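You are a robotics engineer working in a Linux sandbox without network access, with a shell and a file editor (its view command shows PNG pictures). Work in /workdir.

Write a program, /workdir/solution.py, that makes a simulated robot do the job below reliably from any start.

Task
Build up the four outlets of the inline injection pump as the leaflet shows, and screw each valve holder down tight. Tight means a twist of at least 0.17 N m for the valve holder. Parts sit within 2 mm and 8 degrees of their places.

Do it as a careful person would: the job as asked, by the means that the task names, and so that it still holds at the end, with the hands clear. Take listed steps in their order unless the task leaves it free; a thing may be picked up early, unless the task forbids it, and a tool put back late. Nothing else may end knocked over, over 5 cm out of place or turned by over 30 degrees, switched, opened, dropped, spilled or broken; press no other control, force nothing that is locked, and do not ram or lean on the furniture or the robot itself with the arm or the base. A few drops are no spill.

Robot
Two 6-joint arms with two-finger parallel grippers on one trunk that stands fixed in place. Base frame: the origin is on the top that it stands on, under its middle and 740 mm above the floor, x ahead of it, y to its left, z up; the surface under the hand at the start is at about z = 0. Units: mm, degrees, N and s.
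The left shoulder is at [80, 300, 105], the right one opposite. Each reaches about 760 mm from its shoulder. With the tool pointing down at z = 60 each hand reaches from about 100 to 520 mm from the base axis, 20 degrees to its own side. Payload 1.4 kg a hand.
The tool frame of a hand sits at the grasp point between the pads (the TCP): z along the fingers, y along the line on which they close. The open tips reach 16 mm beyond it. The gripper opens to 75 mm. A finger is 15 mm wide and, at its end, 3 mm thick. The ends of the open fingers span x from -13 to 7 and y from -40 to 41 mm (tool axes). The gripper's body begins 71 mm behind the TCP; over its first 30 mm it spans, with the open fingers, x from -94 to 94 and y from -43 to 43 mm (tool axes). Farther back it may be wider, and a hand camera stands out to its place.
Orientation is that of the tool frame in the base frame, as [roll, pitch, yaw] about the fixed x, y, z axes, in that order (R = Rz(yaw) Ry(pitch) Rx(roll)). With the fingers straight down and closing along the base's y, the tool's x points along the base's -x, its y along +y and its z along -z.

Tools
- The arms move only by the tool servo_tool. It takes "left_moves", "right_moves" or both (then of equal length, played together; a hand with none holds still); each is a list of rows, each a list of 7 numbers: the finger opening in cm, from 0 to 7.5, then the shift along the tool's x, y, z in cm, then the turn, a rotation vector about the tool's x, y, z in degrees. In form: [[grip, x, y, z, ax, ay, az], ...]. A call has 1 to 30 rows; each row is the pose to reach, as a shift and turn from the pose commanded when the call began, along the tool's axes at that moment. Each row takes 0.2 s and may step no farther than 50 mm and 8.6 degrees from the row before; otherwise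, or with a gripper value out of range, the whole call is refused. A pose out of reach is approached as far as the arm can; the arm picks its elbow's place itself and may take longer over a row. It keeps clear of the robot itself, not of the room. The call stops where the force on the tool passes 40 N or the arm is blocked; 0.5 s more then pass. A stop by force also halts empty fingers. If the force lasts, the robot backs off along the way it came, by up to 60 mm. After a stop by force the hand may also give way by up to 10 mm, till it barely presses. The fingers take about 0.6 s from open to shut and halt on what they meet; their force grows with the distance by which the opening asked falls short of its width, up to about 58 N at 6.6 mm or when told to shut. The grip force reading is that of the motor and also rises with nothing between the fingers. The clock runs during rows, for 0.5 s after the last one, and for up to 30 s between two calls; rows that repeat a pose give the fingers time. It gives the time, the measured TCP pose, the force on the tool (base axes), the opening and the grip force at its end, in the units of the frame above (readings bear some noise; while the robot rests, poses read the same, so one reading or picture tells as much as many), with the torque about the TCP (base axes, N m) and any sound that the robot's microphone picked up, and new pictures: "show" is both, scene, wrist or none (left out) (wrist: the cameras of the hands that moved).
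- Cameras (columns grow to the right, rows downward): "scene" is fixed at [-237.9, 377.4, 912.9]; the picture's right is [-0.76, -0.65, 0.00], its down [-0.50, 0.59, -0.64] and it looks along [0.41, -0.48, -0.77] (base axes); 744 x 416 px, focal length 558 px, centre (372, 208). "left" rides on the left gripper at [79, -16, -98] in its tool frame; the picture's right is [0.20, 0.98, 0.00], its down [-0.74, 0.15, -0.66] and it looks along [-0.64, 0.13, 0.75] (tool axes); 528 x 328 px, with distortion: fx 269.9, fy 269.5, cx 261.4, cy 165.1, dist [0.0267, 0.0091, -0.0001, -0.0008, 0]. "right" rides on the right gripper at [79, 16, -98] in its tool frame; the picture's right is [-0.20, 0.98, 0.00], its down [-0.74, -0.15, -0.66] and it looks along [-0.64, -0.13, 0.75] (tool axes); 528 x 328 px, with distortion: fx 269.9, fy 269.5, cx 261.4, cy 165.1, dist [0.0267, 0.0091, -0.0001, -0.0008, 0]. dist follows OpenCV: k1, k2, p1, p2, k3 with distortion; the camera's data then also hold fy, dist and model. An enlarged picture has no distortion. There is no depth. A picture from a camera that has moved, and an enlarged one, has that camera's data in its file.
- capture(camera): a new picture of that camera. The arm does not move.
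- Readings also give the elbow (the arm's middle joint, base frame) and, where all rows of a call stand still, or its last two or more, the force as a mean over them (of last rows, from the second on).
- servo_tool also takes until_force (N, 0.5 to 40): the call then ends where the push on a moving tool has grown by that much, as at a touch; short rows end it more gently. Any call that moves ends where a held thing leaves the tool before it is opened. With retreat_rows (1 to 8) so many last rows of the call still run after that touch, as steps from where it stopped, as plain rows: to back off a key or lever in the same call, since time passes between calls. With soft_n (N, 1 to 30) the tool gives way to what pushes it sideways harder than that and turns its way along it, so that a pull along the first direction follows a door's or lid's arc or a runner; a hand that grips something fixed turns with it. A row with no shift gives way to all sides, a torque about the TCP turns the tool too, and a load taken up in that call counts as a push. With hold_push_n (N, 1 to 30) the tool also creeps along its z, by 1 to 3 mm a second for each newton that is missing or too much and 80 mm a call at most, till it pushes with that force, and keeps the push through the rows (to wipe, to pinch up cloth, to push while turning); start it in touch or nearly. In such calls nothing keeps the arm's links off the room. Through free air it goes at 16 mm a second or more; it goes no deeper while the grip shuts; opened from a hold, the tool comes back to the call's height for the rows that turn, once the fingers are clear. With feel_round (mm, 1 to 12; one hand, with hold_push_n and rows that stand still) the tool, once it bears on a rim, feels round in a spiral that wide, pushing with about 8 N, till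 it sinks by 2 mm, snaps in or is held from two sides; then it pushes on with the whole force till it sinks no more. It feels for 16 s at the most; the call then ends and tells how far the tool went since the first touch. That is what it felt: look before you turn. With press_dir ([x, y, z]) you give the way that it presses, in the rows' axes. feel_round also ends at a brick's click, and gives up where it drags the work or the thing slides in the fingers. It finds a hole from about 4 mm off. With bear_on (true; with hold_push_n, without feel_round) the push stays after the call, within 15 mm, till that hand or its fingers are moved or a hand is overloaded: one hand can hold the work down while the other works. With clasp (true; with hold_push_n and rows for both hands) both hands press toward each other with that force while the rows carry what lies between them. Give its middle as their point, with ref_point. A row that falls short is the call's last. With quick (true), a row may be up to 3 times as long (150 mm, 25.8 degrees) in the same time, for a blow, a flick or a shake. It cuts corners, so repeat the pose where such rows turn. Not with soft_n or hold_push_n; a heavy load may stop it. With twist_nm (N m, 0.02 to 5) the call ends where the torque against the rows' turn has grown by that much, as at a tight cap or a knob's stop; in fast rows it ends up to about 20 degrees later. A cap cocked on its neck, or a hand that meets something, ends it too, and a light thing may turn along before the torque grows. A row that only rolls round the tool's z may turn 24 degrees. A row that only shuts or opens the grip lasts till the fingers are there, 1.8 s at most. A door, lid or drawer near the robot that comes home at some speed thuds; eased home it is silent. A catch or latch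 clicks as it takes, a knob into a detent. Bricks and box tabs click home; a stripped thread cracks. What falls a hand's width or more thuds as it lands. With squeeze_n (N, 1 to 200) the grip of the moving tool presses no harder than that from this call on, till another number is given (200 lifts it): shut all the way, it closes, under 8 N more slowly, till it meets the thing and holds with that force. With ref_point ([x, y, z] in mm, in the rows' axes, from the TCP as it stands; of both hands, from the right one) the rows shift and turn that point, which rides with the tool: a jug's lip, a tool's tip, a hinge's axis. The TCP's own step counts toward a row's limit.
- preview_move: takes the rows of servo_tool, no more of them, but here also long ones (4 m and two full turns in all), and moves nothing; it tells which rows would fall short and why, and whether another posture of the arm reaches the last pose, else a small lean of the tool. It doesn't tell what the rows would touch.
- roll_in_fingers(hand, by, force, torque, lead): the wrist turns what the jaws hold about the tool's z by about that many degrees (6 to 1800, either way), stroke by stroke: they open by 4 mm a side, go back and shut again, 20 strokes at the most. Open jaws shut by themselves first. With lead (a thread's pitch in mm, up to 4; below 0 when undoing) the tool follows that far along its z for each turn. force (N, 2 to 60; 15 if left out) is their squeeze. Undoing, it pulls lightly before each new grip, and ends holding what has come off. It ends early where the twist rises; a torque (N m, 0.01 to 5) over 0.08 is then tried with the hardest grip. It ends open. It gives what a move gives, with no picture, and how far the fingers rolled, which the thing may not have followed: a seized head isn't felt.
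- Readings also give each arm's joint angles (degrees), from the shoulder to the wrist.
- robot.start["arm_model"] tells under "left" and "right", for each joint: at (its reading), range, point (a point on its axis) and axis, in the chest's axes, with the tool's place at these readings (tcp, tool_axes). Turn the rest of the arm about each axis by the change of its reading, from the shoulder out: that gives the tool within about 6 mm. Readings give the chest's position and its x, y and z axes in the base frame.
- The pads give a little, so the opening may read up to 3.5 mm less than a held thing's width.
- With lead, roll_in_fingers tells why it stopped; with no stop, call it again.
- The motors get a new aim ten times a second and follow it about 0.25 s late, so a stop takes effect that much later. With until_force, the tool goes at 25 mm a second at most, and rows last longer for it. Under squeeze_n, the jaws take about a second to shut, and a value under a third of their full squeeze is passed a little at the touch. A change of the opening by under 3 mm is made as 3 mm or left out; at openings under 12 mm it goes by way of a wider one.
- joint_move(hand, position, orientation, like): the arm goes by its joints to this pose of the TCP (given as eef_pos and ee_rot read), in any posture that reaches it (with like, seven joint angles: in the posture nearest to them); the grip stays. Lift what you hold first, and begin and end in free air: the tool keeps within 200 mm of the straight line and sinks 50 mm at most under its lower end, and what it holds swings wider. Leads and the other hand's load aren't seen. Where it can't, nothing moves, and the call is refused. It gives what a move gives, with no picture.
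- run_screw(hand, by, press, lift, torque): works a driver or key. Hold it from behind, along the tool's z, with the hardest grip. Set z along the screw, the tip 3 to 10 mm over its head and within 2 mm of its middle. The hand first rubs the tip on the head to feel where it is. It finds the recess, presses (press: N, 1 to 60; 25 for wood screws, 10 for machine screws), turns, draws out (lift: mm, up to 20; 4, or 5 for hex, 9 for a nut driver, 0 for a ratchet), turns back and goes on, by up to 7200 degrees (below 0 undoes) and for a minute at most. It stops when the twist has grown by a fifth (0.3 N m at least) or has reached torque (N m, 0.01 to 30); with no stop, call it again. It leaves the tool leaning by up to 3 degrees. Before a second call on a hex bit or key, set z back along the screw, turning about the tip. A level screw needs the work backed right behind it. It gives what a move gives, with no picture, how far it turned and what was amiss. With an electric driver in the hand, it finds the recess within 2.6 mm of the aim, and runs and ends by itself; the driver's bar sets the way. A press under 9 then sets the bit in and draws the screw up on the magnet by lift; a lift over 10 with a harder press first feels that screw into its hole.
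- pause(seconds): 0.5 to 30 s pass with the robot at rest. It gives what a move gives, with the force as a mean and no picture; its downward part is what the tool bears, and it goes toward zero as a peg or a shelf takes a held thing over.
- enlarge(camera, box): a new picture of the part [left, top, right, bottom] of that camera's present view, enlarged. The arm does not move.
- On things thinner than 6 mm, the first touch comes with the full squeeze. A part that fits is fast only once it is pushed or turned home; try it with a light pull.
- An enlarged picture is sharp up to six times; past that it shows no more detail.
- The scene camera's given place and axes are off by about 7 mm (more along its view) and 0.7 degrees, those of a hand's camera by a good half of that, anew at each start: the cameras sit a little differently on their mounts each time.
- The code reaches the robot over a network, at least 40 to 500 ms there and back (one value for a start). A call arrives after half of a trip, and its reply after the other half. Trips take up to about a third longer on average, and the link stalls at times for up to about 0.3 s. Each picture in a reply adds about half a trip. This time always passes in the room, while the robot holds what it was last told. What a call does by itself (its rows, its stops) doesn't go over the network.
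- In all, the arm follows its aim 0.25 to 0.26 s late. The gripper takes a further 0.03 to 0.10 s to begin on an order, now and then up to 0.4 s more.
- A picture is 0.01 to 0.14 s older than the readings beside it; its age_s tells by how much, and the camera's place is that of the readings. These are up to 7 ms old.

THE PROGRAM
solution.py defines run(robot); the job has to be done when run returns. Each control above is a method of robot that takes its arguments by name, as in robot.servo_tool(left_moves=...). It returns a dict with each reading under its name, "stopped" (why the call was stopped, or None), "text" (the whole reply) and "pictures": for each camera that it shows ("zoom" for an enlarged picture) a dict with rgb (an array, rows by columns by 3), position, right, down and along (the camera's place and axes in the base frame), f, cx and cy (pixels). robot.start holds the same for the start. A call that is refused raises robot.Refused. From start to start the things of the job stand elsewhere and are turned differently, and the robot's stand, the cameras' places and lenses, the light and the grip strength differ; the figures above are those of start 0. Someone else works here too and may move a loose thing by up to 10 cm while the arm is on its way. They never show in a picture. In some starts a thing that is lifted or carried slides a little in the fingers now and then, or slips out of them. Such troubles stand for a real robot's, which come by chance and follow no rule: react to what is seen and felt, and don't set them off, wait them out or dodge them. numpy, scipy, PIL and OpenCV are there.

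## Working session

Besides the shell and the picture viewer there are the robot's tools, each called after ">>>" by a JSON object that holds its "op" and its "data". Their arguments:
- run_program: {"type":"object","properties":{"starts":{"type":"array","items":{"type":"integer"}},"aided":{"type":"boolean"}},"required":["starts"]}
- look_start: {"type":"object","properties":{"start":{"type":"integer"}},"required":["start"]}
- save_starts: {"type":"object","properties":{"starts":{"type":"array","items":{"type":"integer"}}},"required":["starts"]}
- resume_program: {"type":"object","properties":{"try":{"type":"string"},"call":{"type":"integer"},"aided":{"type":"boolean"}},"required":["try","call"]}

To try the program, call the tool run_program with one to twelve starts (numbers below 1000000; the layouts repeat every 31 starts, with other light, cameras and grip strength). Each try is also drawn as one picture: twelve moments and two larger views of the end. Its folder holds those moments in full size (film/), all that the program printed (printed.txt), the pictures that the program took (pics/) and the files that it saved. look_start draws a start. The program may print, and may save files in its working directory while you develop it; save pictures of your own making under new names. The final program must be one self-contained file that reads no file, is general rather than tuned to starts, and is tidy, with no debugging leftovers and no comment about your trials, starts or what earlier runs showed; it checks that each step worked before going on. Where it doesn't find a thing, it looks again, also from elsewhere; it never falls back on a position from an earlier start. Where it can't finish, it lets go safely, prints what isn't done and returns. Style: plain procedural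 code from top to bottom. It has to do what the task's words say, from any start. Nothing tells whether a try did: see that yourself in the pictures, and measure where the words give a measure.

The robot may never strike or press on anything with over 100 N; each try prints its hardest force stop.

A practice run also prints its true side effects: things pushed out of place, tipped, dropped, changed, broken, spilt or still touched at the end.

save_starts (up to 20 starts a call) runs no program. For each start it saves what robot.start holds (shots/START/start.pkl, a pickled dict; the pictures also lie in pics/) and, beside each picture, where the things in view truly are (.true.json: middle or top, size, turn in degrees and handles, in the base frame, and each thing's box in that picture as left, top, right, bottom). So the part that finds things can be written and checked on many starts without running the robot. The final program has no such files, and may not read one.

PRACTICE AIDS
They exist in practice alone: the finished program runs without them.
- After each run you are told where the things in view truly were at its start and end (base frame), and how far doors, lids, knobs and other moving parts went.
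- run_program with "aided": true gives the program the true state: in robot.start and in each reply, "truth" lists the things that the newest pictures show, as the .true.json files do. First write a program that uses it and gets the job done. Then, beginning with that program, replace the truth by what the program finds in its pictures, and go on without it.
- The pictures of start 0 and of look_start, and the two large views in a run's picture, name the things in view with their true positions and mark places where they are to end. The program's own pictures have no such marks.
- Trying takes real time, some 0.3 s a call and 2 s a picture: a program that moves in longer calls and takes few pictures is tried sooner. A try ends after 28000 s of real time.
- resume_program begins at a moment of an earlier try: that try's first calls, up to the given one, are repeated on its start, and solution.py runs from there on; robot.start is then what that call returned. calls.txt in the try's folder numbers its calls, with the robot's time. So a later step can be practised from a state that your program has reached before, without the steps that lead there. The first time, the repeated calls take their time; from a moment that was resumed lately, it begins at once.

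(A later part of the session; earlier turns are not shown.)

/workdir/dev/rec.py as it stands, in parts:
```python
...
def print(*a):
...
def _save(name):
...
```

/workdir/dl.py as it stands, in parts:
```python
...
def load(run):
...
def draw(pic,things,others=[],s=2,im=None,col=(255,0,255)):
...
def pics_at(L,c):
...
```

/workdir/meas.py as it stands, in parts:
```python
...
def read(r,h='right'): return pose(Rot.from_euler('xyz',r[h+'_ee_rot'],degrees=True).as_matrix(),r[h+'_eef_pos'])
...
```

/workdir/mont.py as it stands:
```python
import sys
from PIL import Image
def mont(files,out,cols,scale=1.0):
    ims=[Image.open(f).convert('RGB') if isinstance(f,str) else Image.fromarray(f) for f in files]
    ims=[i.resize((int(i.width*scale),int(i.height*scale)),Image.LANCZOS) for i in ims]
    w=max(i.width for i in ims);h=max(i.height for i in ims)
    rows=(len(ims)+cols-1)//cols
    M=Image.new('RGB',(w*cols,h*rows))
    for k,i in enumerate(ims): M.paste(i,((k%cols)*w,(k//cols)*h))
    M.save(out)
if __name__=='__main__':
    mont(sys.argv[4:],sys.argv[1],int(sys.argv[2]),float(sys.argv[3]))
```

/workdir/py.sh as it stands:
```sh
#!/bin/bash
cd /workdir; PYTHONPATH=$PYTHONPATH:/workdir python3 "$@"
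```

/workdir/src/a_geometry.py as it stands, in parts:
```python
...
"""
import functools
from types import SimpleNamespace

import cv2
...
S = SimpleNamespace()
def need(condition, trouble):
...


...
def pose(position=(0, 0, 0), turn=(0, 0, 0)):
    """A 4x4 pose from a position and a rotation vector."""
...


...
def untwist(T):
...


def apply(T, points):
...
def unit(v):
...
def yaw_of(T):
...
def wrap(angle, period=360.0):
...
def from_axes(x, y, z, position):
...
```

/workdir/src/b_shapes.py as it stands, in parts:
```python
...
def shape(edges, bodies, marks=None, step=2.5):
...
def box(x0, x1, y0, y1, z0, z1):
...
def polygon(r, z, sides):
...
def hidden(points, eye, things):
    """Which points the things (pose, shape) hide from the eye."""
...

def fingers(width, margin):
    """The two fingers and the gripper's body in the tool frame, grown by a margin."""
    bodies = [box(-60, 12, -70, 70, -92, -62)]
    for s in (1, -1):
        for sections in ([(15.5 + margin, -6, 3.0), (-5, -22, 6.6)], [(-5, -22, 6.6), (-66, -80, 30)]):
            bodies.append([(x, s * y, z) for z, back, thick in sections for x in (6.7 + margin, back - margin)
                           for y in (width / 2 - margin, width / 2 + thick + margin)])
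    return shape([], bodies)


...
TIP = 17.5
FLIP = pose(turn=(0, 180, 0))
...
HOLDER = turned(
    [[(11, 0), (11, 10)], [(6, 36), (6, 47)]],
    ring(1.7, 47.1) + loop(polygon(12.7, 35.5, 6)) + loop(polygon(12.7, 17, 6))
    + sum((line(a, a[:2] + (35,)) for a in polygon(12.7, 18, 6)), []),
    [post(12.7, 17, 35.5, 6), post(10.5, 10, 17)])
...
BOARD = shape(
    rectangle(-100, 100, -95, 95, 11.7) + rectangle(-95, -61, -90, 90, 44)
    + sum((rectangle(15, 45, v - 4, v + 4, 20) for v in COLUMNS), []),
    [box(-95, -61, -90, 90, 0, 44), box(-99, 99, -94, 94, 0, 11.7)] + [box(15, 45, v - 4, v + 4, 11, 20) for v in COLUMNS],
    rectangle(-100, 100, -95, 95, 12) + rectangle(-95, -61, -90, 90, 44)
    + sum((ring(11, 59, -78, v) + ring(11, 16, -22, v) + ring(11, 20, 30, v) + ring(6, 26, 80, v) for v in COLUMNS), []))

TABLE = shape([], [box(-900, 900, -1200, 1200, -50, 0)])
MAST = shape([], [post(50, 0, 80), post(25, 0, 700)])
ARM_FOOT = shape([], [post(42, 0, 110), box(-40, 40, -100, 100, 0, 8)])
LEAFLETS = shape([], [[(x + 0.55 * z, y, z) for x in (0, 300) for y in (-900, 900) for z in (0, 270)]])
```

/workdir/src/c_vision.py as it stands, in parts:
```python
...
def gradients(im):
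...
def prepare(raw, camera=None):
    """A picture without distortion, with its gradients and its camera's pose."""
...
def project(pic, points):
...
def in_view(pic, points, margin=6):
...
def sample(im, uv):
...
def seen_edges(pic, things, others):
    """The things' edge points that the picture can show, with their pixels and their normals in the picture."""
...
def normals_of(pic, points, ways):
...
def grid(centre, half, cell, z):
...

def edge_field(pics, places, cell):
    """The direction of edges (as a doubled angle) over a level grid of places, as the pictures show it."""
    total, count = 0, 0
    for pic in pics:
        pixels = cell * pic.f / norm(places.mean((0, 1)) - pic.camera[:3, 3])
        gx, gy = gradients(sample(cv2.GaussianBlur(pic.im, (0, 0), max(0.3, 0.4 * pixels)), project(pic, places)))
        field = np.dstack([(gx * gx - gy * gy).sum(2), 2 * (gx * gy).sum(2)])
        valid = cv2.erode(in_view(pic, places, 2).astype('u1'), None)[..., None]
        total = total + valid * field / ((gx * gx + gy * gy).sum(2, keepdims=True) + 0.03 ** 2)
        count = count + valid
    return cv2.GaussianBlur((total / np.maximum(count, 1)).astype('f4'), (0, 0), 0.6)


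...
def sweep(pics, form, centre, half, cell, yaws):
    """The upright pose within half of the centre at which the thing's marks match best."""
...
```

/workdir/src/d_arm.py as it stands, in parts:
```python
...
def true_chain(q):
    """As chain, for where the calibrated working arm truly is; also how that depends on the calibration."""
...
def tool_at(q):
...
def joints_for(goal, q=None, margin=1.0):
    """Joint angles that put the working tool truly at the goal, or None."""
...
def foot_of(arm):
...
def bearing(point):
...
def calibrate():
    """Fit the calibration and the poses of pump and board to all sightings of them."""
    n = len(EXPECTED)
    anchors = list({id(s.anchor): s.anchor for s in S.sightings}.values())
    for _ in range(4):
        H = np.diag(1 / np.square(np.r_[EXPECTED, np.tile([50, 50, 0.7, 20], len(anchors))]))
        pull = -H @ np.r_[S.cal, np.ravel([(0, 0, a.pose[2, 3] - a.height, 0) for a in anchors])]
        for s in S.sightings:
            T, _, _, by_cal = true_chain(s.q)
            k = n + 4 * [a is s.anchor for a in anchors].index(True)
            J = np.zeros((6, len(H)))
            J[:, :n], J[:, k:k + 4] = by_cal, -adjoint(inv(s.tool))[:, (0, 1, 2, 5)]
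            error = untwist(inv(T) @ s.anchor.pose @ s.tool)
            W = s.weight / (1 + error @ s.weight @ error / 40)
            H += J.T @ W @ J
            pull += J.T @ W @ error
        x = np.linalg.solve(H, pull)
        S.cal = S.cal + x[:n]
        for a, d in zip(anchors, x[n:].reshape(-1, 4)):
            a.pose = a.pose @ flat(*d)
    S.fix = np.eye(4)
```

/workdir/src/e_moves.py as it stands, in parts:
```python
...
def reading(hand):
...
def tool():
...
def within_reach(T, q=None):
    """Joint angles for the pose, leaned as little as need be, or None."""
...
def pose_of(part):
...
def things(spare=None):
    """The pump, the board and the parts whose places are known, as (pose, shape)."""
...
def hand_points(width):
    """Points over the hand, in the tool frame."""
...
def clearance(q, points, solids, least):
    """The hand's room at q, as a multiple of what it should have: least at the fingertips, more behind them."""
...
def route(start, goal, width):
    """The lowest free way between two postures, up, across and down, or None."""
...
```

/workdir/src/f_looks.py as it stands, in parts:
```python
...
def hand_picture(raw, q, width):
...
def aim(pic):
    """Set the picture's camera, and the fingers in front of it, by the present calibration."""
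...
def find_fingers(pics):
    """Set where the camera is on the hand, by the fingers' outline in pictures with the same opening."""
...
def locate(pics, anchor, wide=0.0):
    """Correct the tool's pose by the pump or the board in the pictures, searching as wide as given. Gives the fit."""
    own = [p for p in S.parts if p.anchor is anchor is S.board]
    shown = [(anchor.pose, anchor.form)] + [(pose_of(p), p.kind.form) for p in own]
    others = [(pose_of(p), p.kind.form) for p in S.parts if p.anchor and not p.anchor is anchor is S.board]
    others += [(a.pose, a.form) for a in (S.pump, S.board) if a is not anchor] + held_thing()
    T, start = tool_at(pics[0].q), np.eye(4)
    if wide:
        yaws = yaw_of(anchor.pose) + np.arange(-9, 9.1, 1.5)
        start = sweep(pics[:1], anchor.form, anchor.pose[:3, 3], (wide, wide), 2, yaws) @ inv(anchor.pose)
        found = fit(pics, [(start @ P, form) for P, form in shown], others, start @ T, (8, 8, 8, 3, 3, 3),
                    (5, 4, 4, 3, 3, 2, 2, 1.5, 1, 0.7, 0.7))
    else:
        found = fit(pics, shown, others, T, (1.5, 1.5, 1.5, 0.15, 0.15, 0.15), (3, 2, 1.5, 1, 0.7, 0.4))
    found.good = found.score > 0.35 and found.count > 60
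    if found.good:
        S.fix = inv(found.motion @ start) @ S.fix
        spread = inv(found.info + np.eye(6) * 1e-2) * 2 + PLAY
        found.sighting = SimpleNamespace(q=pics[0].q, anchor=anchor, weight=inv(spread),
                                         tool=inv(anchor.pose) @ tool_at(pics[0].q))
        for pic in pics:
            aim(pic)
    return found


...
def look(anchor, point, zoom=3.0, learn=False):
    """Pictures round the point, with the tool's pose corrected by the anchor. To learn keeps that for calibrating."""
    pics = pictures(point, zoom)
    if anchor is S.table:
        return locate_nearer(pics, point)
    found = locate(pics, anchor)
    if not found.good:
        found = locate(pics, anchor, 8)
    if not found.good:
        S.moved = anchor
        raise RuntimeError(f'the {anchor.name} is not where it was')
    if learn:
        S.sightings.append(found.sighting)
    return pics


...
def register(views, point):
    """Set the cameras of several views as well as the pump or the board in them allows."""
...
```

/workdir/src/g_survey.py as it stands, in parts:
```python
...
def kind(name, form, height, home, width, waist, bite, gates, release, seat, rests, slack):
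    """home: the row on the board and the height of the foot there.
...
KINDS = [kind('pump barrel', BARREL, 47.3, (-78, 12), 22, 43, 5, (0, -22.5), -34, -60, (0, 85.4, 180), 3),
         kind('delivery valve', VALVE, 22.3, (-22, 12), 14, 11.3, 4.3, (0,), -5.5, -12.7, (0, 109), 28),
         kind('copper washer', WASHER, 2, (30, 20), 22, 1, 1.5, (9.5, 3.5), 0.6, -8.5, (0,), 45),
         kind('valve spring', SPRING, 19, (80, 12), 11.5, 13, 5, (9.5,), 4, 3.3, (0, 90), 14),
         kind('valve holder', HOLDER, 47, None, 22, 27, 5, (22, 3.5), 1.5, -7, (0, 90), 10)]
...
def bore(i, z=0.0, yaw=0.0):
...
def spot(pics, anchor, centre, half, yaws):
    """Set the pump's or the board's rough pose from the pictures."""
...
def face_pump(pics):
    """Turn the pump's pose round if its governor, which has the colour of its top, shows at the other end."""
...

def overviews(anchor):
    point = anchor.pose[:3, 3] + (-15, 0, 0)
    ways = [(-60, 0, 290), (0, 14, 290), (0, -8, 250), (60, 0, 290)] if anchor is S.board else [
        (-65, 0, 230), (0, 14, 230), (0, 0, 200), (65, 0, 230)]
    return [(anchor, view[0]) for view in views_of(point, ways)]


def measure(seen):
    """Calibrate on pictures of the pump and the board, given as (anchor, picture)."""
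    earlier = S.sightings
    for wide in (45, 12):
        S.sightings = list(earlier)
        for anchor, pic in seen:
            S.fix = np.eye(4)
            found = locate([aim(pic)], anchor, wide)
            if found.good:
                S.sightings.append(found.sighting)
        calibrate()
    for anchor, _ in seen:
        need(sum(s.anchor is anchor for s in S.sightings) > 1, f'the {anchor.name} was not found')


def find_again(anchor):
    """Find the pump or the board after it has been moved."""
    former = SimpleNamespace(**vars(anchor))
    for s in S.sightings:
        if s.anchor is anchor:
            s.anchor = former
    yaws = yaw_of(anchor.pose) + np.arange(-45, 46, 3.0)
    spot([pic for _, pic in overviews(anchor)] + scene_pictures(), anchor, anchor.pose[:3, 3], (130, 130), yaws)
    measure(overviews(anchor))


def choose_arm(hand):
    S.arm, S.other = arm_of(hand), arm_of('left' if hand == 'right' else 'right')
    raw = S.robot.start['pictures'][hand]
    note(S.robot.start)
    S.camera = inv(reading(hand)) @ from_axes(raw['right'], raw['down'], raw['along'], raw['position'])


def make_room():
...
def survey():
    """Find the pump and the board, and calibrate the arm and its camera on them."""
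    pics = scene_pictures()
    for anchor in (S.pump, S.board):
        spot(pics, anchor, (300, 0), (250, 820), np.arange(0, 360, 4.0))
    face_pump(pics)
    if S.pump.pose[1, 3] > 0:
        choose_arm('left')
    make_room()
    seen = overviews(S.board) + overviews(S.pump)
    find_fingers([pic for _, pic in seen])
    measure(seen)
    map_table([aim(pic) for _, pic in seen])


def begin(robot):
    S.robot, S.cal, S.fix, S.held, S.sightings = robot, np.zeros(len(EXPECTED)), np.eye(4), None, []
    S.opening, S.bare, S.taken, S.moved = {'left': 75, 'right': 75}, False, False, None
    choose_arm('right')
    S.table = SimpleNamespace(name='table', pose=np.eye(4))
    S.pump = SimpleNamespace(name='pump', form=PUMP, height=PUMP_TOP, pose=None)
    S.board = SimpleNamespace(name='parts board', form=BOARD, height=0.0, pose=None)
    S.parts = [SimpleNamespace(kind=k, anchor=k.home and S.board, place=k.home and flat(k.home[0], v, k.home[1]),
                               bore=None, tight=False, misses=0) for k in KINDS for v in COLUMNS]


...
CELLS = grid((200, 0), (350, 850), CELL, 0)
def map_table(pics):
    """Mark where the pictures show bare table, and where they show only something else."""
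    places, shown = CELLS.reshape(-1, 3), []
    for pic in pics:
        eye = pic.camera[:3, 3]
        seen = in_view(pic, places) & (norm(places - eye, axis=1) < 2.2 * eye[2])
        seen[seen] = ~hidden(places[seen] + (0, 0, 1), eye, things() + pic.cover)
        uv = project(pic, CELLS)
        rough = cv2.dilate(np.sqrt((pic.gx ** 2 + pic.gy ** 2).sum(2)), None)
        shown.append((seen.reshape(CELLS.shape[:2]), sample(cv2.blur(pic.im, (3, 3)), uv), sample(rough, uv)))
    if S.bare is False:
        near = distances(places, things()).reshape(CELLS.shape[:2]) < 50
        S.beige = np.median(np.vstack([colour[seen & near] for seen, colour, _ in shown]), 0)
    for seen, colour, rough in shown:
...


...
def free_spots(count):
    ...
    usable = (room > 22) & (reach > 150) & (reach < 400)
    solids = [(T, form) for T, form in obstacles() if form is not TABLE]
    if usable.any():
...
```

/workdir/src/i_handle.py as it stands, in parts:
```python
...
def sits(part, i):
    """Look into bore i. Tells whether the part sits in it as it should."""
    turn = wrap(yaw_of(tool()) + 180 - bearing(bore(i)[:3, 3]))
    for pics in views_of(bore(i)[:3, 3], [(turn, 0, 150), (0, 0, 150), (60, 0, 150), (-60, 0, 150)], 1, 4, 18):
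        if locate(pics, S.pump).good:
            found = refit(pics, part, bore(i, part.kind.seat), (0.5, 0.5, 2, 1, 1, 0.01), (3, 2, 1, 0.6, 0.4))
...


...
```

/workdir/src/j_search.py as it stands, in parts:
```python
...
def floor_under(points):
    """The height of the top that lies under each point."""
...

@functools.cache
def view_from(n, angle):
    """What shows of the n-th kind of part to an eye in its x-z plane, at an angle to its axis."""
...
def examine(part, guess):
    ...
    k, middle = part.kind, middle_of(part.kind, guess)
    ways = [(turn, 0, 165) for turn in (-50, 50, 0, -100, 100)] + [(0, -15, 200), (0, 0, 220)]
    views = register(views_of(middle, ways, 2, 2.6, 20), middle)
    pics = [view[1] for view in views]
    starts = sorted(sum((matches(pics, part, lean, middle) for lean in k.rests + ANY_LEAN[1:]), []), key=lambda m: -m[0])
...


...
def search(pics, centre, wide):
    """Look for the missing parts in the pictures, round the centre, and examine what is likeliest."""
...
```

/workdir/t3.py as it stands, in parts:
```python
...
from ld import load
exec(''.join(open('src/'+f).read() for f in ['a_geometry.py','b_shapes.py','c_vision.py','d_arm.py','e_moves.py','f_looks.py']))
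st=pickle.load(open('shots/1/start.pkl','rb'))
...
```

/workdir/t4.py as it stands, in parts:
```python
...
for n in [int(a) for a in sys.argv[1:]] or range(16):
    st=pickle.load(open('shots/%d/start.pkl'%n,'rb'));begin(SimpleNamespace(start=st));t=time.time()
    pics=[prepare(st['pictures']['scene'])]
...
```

View /tmp/m1.png

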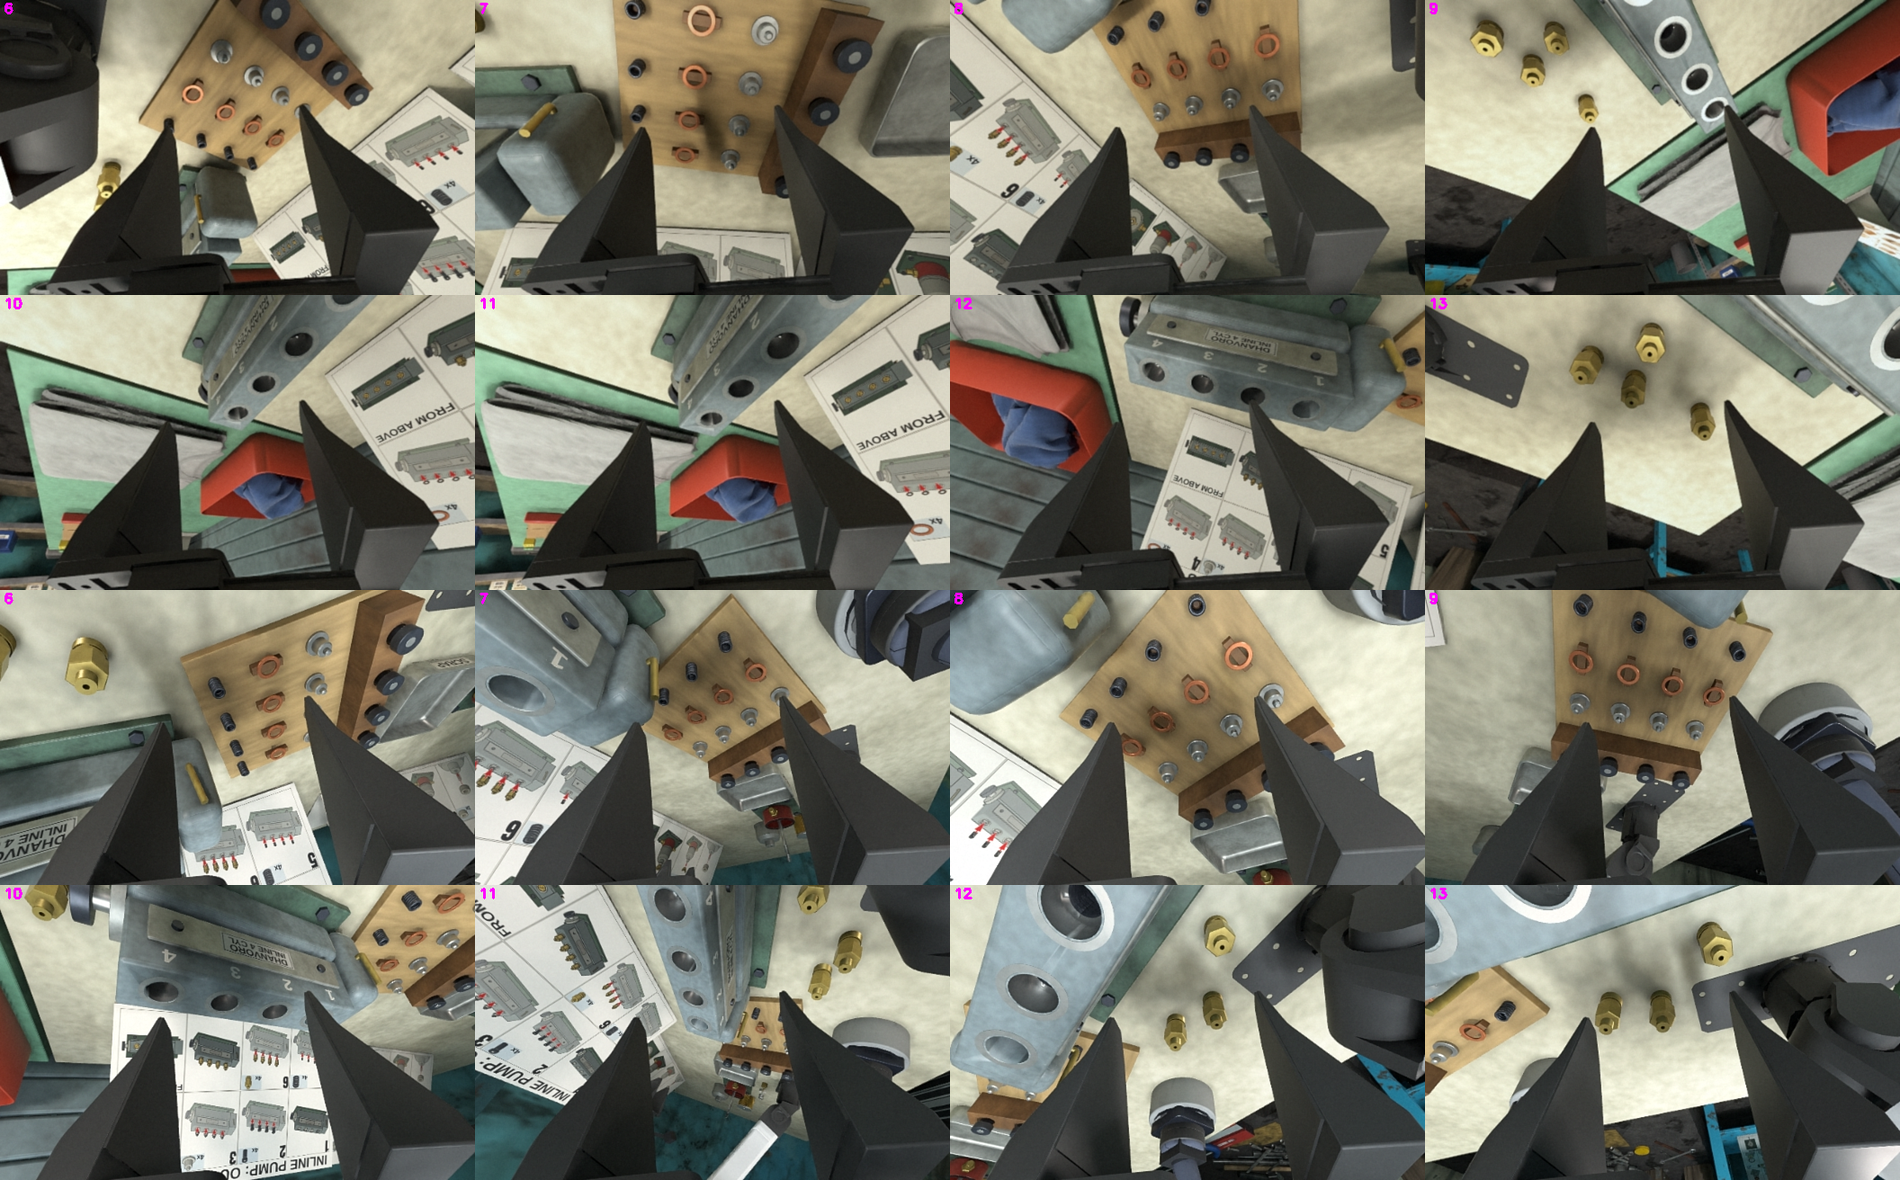

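```bash
cd /workdir; cp -r src old/src_v2; python3 - <<'E'
import re
def sub(f,a,b,n=1):
    s=open(f).read();assert s.count(a)>=1,(f,a);open(f,'w').write(s.replace(a,b) if n==0 else s.replace(a,b,n))
sub('src/c_vision.py','''def edge_field(pics, places, cell):
    """The direction of edges (as a doubled angle) over a level grid of places, as the pictures show it."""
    total, count = 0, 0
    for pic in pics:
        pixels = cell * pic.f / norm(places.mean((0, 1)) - pic.camera[:3, 3])
        gx, gy = gradients(sample(cv2.GaussianBlur(pic.im, (0, 0), max(0.3, 0.4 * pixels)), project(pic, places)))
        field = np.dstack([(gx * gx - gy * gy).sum(2), 2 * (gx * gy).sum(2)])
        valid = cv2.erode(in_view(pic, places, 2).astype('u1'), None)[..., None]
        total = total + valid * field / ((gx * gx + gy * gy).sum(2, keepdims=True) + 0.03 ** 2)
''','''def directions(im):
    """The direction of the edges in a picture, as a doubled angle."""
    gx, gy = gradients(im)
    field = np.dstack([(gx * gx - gy * gy).sum(2), 2 * (gx * gy).sum(2)])
    return field / ((gx * gx + gy * gy).sum(2, keepdims=True) + 0.03 ** 2)


def align(pic, things, others, reach):
    """The turn about the camera, by up to reach degrees, and step along its view that fit the things to the picture."""
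    points, ways = seen_edges(pic, things, others)
    if len(points) < 10:
        return np.eye(4)
    points, ways = (a[::1 + len(points) // 700] for a in (points, ways))
    x, y = normals_of(pic, points, ways)[1].T
    field, best = cv2.GaussianBlur(directions(pic.im), (0, 0), 1.6), (-np.inf, None)
    turns = np.array([pose(turn=turn) for turn in grid((0, 0), (reach, reach), 0.6, 0).reshape(-1, 3)])
    for step in (flat(0, 0, z, roll) for z in (-12, 0, 12) for roll in (-5, -2.5, 0, 2.5, 5)):
        p = apply(step @ inv(pic.camera), points) @ turns[:, :3, :3].transpose(0, 2, 1)
        scores = (sample(field, p[..., :2] / p[..., 2:] * pic.f + pic.centre) * np.c_[x * x - y * y, 2 * x * y]).sum((1, 2))
        best = max(best, (scores.max(), turns[scores.argmax()] @ step), key=lambda found: found[0])
    return pic.camera @ best[1] @ inv(pic.camera)


def edge_field(pics, places, cell):
    """The direction of edges over a level grid of places, as the pictures show it."""
    total, count = 0, 0
    for pic in pics:
        pixels = cell * pic.f / norm(places.mean((0, 1)) - pic.camera[:3, 3])
        field = directions(sample(cv2.GaussianBlur(pic.im, (0, 0), max(0.3, 0.4 * pixels)), project(pic, places)))
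        valid = cv2.erode(in_view(pic, places, 2).astype('u1'), None)[..., None]
        total = total + valid * field
''')
sub('src/f_looks.py','''        yaws = yaw_of(anchor.pose) + np.arange(-9, 9.1, 1.5)
        start = sweep(pics[:1], anchor.form, anchor.pose[:3, 3], (wide, wide), 2, yaws) @ inv(anchor.pose)
''','''        start = align(pics[0], shown, others, wide)
''')
sub('src/d_arm.py','''    for _ in range(4):
        H =''','''    for tolerance in (3000, 1000, 300, 100, 40, 40, 40):
        H =''')
sub('src/d_arm.py','error @ s.weight @ error / 40)','error @ s.weight @ error / tolerance)')
E
cat > /tmp/a.py <<'E'
from dl import *
for run in sys.argv[1:]:
    L=load(run);begin(SimpleNamespace(start=L[0][2]))
    pics=[prepare(L[i][2]['pictures']['zoom']) for i in range(1,5)]
    for anchor in (S.pump,S.board): spot(pics,anchor,(300,0),(250,820),np.arange(0,360,4.))
    face_pump(pics)
    cs=[i for i,(n,k,r) in enumerate(L[:60]) if n=='servo_tool' and r['pictures']][:8]
    seen=[pics_at(L,c)[0] for c in cs];print(run,'fingers',round(find_fingers(seen),2))
    for wide in (10,4,0):
        S.sightings=[];o=[];t=time.time()
        for pic in seen:
            for a in (S.board,S.pump):
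                S.fix=np.eye(4);f=locate([aim(pic)],a,wide);d=untwist(inv(true_chain(pic.q)[0])@tool_at(pic.q))
                if f.count>100: o.append('%s%d %.2f %.0f/%.0f'%(a.name[:2],f.count,f.score,norm(d[:3]),norm(d[3:])))
                if f.good and f.score>.45 and f.count>150: S.sightings.append(f.sighting)
        calibrate();print(' ',wide,round(time.time()-t),'|'.join(o))
E
./py.sh /tmp/a.py 019_start0 019_start3 & sleep 1; ./py.sh /tmp/a.py 011_start1 011_start5 011_start7 > /tmp/o2; wait; cat /tmp/o2
```

```text
019_start0 fingers 0.93
  10 4 pa1972 0.77 26/5|pa2113 0.73 25/5|pa2118 0.80 23/5|pa2271 0.80 27/5|pa1260 0.66 21/4|pu279 0.71 23/2|pa1197 0.43 26/4|pu324 0.44 27/6|pa777 0.27 0/0|pu281 0.42 15/7|pa548 0.48 28/10
  4 2 pa1972 0.77 0/0|pa1959 0.76 1/0|pa2118 0.80 1/0|pa2209 0.80 1/0|pa1498 0.67 2/0|pu280 0.72 3/2|pa1213 0.54 5/1|pu320 0.77 5/1|pa304 0.57 1/0|pu302 0.83 2/1|pa501 0.80 7/1|pu123 0.91 3/1
  0 1 pa1973 0.77 1/0|pa1967 0.76 1/0|pa2115 0.80 1/0|pa2201 0.80 0/0|pa1507 0.66 1/0|pu282 0.76 1/0|pa1258 0.49 3/0|pu328 0.44 5/1|pa291 0.56 1/0|pu302 0.83 1/0|pa509 0.79 1/0|pu126 0.90 1/0
019_start3 fingers 0.93
  10 3 pa2275 0.79 9/5|pa2118 0.81 7/5|pa2107 0.76 8/5|pu365 0.92 16/5|pu273 0.77 17/5|pu254 0.59 15/5|pa246 0.76 25/4|pu299 0.69 16/5
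  4 1 pa2287 0.79 1/0|pa2127 0.81 1/0|pa2139 0.76 1/0|pu365 0.92 1/0|pu273 0.77 2/1|pu265 0.76 2/1|pa114 0.79 5/1|pu299 0.69 1/0
  0 0 pa2286 0.79 1/0|pa2128 0.81 0/0|pa2140 0.76 1/0|pu365 0.92 1/0|pu273 0.77 1/0|pu266 0.76 1/0|pa137 0.21 0/0|pu299 0.69 1/0
011_start1 fingers 0.93
  10 3 pa2244 0.82 7/2|pa2153 0.77 6/2|pa2037 0.81 7/2|pa2184 0.79 6/2|pu368 0.94 5/3|pu331 0.71 3/4|pu294 0.76 4/3|pa434 0.70 3/2|pu296 0.69 5/3
  4 1 pa2244 0.82 1/0|pa2153 0.77 1/0|pa2037 0.81 1/0|pa2184 0.79 1/0|pu368 0.94 1/0|pu331 0.71 1/1|pu294 0.76 0/0|pa343 0.70 4/1|pu296 0.69 1/1
  0 0 pa2244 0.82 1/0|pa2152 0.77 1/0|pa2038 0.81 0/0|pa2182 0.79 1/0|pu368 0.94 1/0|pu331 0.70 1/0|pu294 0.76 0/0|pa341 0.70 1/0|pu305 0.71 1/0
011_start5 fingers 0.93
  10 4 pa2174 0.80 5/4|pa2150 0.74 6/4|pa2006 0.79 3/3|pa2122 0.76 3/4|pu333 0.93 17/4|pu296 0.72 15/5|pu269 0.79 15/4|pa543 0.67 16/4|pu296 0.70 13/4
  4 1 pa2174 0.80 0/0|pa2150 0.74 0/0|pa2006 0.79 0/0|pa2122 0.76 1/0|pu333 0.93 0/0|pu296 0.72 1/1|pu269 0.79 0/0|pa471 0.66 3/0|pu291 0.68 2/1
  0 0 pa2174 0.80 0/0|pa2148 0.74 1/0|pa2005 0.79 0/0|pa2119 0.76 1/0|pu333 0.93 0/0|pu296 0.72 0/0|pu269 0.78 0/0|pa478 0.66 1/0|pu294 0.70 1/0
011_start7 fingers 0.93
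  10 3 pa2200 0.81 11/3|pa2185 0.77 8/3|pa2078 0.81 8/3|pa2093 0.76 7/3|pu351 0.94 15/2|pu307 0.78 13/3|pu280 0.85 13/3|pa434 0.67 16/3|pu292 0.66 12/3
  4 1 pa2200 0.81 1/0|pa2184 0.77 0/0|pa2078 0.81 0/0|pa2093 0.76 1/0|pu351 0.94 1/0|pu307 0.78 1/1|pu280 0.85 0/0|pa399 0.71 2/0|pu291 0.66 1/0
  0 0 pa2200 0.81 1/0|pa2185 0.77 0/0|pa2080 0.81 0/0|pa2093 0.76 1/0|pu351 0.94 1/0|pu307 0.78 1/0|pu280 0.85 0/0|pa402 0.71 0/0|pu292 0.66 1/0
```

```bash
cd /workdir; cat > ed.py <<'E'
def sub(f,a,b):
    f='/workdir/src/'+f if '/' not in f else f
    s=open(f).read();assert s.count(a)==1,(f,s.count(a),a[:60]);open(f,'w').write(s.replace(a,b))
def redo(f,name,new):
    "replace the top-level function name by new text ('' removes it)"
    import re
    f='/workdir/src/'+f if '/' not in f else f
    s=open(f).read();m=re.search(r'^(@[^\n]*\n)?def %s\(.*?(?=^\S|\Z)'%name,s,re.S|re.M);assert m,name
    open(f,'w').write(s[:m.start()]+(new.strip('\n')+'\n\n\n' if new else '')+s[m.end():])
E
python3 - <<'E'
from ed import *
sub('b_shapes.py','def fingers(','@functools.cache\ndef fingers(')
sub('b_shapes.py','''TABLE = shape(''','''CROWN = shape([], [box(-88, 88, -13, 13, 0, 45)])
BUMP = shape([], [box(-8, 8, -42, 42, 8, 22)])
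TABLE = shape(''')
redo('f_looks.py','aim','''
def aim(pic, T=None):
    """Set the picture's camera, and the fingers in front of it, by the present calibration or by a tool's pose."""
    T = tool_at(pic.q) if T is None else T
    pic.camera, pic.cover = T @ S.camera, [(T, fingers(round(pic.width), 1.2))]
    return pic
''')
redo('f_looks.py','viewpoint','''
def shows(pic, points, screens):
    """How well the picture shows each point: not at all behind the screens, and less from afar or at a slant."""
    eye, seen = pic.camera[:3, 3], in_view(pic, points, 15)
    if seen.any():
        seen[seen] = ~hidden(points[seen], eye, screens + pic.cover)
    return seen * unit(eye - points)[:, 2].clip(0) ** 1.5 * np.minimum(1, 280 / norm(eye - points, axis=1))


def best_view(point, distances, worth, earlier, wary):
    """The way to the posture, unlike the earlier pictures', whose view of the point has most worth, or None.

    A wary view keeps high over all that is not known yet, and over the holders to come.
    """
    S.fix, options = np.eye(4), []
    rays = unit(np.array([(0, -0.37, 1), (0, -0.17, 1), (-0.45, -0.33, 1), (0.45, -0.33, 1)]))
    for turn, lean in itertools.product(range(-105, 106, 35), range(-24, 37, 12)):
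        R = flat(0, 0, 0, bearing(point)) @ pose(turn=(0, -lean, 0)) @ flat(0, 0, 0, turn) @ FLIP
        novelty = min([1] + [0.1 + norm(untwist(inv(R) @ tool_at(pic.q))[3:]) / 70
                             + norm(pic.camera[:2, 3] - point[:2]) / 300 * wary for pic in earlier])
        for ray, distance in itertools.product(rays, distances):
            T = pose(point - apply(R @ S.camera, ray * distance)) @ R
            if apply(T, (0, 0, TIP))[2] > 110 * wary:
                options.append((novelty * worth(aim(S.lens, T)), T))
    points, solids = hand_points(75), obstacles() + [(S.pump.pose, CROWN)] * wary
    for merit, T in sorted(options, key=lambda option: -option[0]):
        q = joints_for(T, None, 3.0) if merit > 0 else None
        way = q is not None and clearance(q, points, solids, 12 + 10 * wary) >= 1 and route(S.q, q, 75)
        if way:
            return way
    return None
''')
redo('f_looks.py','views_of','''
def views_of(points, count, distances, screens, zoom=None):
    """The pictures of the points from up to count postures. With a zoom they are near views, and enlarged too."""
    views, middle = [], points.mean(0)
    for _ in range(count):
        way = best_view(middle, distances, lambda pic: shows(pic, points, screens).sum(),
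                        [view[0] for view in views], not zoom)
        if way:
            follow(way, None if S.held else 75, show='wrist')
            views.append(pictures(middle, zoom) if zoom else pictures())
    return views
''')
sub('a_geometry.py','import functools\n','import functools\nimport itertools\n')
redo('g_survey.py','overviews','''
def overviews(anchor):
    half, z = ((90, 90), 25) if anchor is S.board else ((110, 22), 1)
    points = apply(anchor.pose, grid((0, 0), half, 22, z).reshape(-1, 3))
    screens = [(a.pose, a.form) for a in (S.pump, S.board) if a is not anchor]
    return [view[0] for view in views_of(points, 4, (200, 240, 290), screens)]


def surroundings(pics):
    """More pictures, so that with the given ones they show the work and the table all round it."""
    places = CELLS[::5, ::5].reshape(-1, 3)
    places = places[(distances(places, things(), 200) < 170) & (norm(places - foot_of(S.arm), axis=1) < 500)]
    places[:, 2] = floor_under(places) + 6
    places = places[(distances(places, obstacles()) > 3) & (places[:, 0] > 0)]
    screens, near, more = things()[:2] + furniture(), norm(places[:, None] - places, axis=2) < 100, []
    wanted = np.prod([1 - shows(aim(pic), places, screens) for pic in pics], axis=0) ** 2
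    while len(more) < 12 and (near @ wanted).max() > 4:
        patch = near[(near @ wanted).argmax()]
        way = best_view(np.average(places, 0, wanted * patch), (250, 310),
                        lambda pic: wanted * (0.3 + patch) @ shows(pic, places, screens), [], True)
        if way:
            follow(way, 75, show='wrist')
            more += pictures()
            wanted *= (1 - shows(more[-1], places, screens)) ** 2
        wanted[patch] *= 0.6
    return more
''')
redo('g_survey.py','measure','''
def measure(pics, reaches):
    """Calibrate on pictures of the pump and the board, which may show so many degrees off, round by round."""
    earlier = S.sightings
    for reach in reaches:
        S.sightings = list(earlier)
        for pic, anchor in itertools.product(pics, (S.pump, S.board)):
            S.fix = np.eye(4)
            found = locate([aim(pic)], anchor, reach)
            if found.score > 0.55 and found.count > (200 if anchor is S.pump else 800):
                S.sightings.append(found.sighting)
        calibrate()
    for anchor in (S.pump, S.board):
        need(sum(s.anchor is anchor for s in S.sightings) > 1, f'the {anchor.name} was not found')
''')
sub('g_survey.py','''[pic for _, pic in overviews(anchor)] + scene''','''overviews(anchor) + scene''')
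sub('g_survey.py','''    measure(overviews(anchor))''','''    measure(overviews(anchor), (6, 3))''')
sub('g_survey.py','''    find_fingers([pic for _, pic in seen])
    measure(seen)
    map_table([aim(pic) for _, pic in seen])''','''    find_fingers(seen)
    measure(seen, (10, 4, 2))
    more = surroundings(seen)
    measure(more, (3,))
    S.before = [aim(pic) for pic in seen + more]
    map_table(S.before)''')
sub('g_survey.py','''    S.camera = inv(reading(hand)) @ from_axes(raw['right'], raw['down'], raw['along'], raw['position'])
''','''    S.camera = inv(reading(hand)) @ from_axes(raw['right'], raw['down'], raw['along'], raw['position'])
    S.lens = hand_picture(raw, S.q, 75)
''')
sub('g_survey.py',"S.opening, S.bare, S.taken, S.moved = {'left': 75, 'right': 75}, False, False, None","S.opening, S.bare, S.taken, S.moved, S.bumps = {'left': 75, 'right': 75}, False, False, None, []")
redo('b_shapes.py','distances','''
def distances(points, things, most=60.0):
    """How far each point lies outside the things, or a little less."""
    best = np.full(len(points), float(most))
    for T, form in things:
        if norm(points - apply(T, form.middle), axis=1).min() < form.radius + most:
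            p = apply(inv(T), points)
            for planes in form.solids:
                best = np.minimum(best, (p @ planes[:, :3].T + planes[:, 3]).max(1))
    return best
''')
redo('e_moves.py','obstacles','''
def furniture():
    return [(flat(*foot_of(arm)[:2]), ARM_FOOT) for arm in (S.arm, S.other)] + [(flat(0, 0), MAST)]


def obstacles(spare=None):
    """All that the hand keeps clear of. Behind the work, where the leaflets lean, it does not go at all."""
    back = max([apply(S.board.pose, BOARD.corners)[:, 0].max(), S.pump.pose[0, 3] + 90]
               + [pose_of(p)[0, 3] + 25 for p in S.parts if p.anchor])
    return things(spare) + furniture() + S.bumps + [(flat(0, 0), TABLE), (flat(back, 0), LEAFLETS)]
''')
sub('i_handle.py','''    turn = wrap(yaw_of(tool()) + 180 - bearing(bore(i)[:3, 3]))
    for pics in views_of(bore(i)[:3, 3], [(turn, 0, 150), (0, 0, 150), (60, 0, 150), (-60, 0, 150)], 1, 4, 18):
''','''    rim = apply(bore(i), polygon(9, -7, 12))
    for pics in views_of(rim, 1, (150, 180), things(part)[:2] + [(bore(j), HOLDER) for j in range(4) if j != i and part.kind.form is HOLDER], 4):
''')
sub('i_handle.py',''' + [(bore(j), HOLDER) for j in range(4) if j != i and part.kind.form is HOLDER]''','')
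sub('i_handle.py','things(part)[:2], 4)','things()[:1], 4)')
sub('f_looks.py','found = locate(pics, anchor, 8)','found = locate(pics, anchor, 4)')
sub('j_search.py','''    ways = [(turn, 0, 165) for turn in (-50, 50, 0, -100, 100)] + [(0, -15, 200), (0, 0, 220)]
    views = register(views_of(middle, ways, 2, 2.6, 20), middle)
''','''    views = register(views_of(middle + grid((0, 0), (12, 12), 12, 0).reshape(-1, 3), 2, (165, 200), things(part) + furniture(), 2.6), middle)
''')
E
cat > dev/d1.py <<'E'
# data run: survey, then parts let go on the way, the reference views again, close views of what lies about
_T={}
def _truth():
    for t in S.reply.get('truth',[]): pass
def _parts_truth(rs):
    out={}
    for r in rs:
        for t in r.get('truth',[]):
            if any(t['name'].startswith(k.name) for k in KINDS): out[(t['name'],tuple(np.round(t['middle'])))]=t
    return list(out.values())
def run(robot):
    begin(robot);survey();_save('s');print('views',len(S.before),'sightings',len(S.sightings),_N[0])
    rs=[r for _,_,r in _LOG if isinstance(r,dict)];print([t for t in _parts_truth(rs) if 'holder' in t['name']][:1])
E
./mk.sh dev/d1.py; cat > /tmp/a.py <<'E'
from dl import *
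# offline: choice of views with an ideal arm
for n in [int(a) for a in sys.argv[1:]]:
    st=pickle.load(open('shots/%d/start.pkl'%n,'rb'));begin(SimpleNamespace(start=st))
    pics=[prepare(st['pictures']['scene'])]
    for anchor in (S.pump,S.board): spot(pics,anchor,(300,0),(250,820),np.arange(0,360,4.))
    face_pump(pics);S.q=within_reach(pose((-100, 0, 50)) @ tool(), S.q)
    def follow(way,*a,**k): S.q=way[-1]
    def pictures(*a): return [hand_picture(st['pictures']['right'],S.q,75)]
    t=time.time();seen=overviews(S.board)+overviews(S.pump);t1=time.time();more=surroundings(seen);print(n,len(seen),len(more),round(t1-t),round(time.time()-t1))
    ims=[]
    for p in seen+more:
        p.rgb=p.rgb*0+80;im=draw(p,things(),s=1);T=tool_at(p.q)
        g=CELLS[::5,::5].reshape(-1,3);g=g[shows(p,g+(0,0,1),things()[:2]+furniture())>0]
        for u in project(p,g): cv2.circle(im,(int(u[0]),int(u[1])),2,(255,255,0),-1)
        cv2.putText(im,str(T[:3,3].round())+str(p.q.round()),(4,320),0,.45,(255,255,255),1);ims.append(im)
    mont(ims,'/tmp/m%d.png'%n,5,.7)
E
./py.sh /tmp/a.py 0 & ./py.sh /tmp/a.py 1; wait
```

```text
1852 solution.pyTraceback (most recent call last):
  File "/tmp/a.py", line 10, in <module>
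    t=time.time();seen=overviews(S.board)+overviews(S.pump);t1=time.time();more=surroundings(seen);print(n,len(seen),len(more),round(t1-t),round(time.time()-t1))
                       ~~~~~~~~~^^^^^^^^^
  File "<string>", line 996, in overviews
  File "<string>", line 896, in views_of
  File "<string>", line 742, in follow
  File "<string>", line 609, in play
AttributeError: 'types.SimpleNamespace' object has no attribute 'servo_tool'
Traceback (most recent call last):
  File "/tmp/a.py", line 10, in <module>
    t=time.time();seen=overviews(S.board)+overviews(S.pump);t1=time.time();more=surroundings(seen);print(n,len(seen),len(more),round(t1-t),round(time.time()-t1))
                       ~~~~~~~~~^^^^^^^^^
  File "<string>", line 996, in overviews
  File "<string>", line 896, in views_of
  File "<string>", line 742, in follow
  File "<string>", line 609, in play
AttributeError: 'types.SimpleNamespace' object has no attribute 'servo_tool'
```

```bash
cd /workdir; sed -i 's/^    t=time.time();seen=overviews/    import dl;dl.follow=follow;dl.pictures=pictures\n    t=time.time();seen=overviews/' /tmp/a.py; cp /tmp/a.py t5.py; ./py.sh /tmp/a.py 0 & ./py.sh /tmp/a.py 1; wait; python3 mont.py /tmp/m2.png 1 1 /tmp/m0.png /tmp/m1.png
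```

```text
1 8 5 7 2
0 8 4 14 2
```

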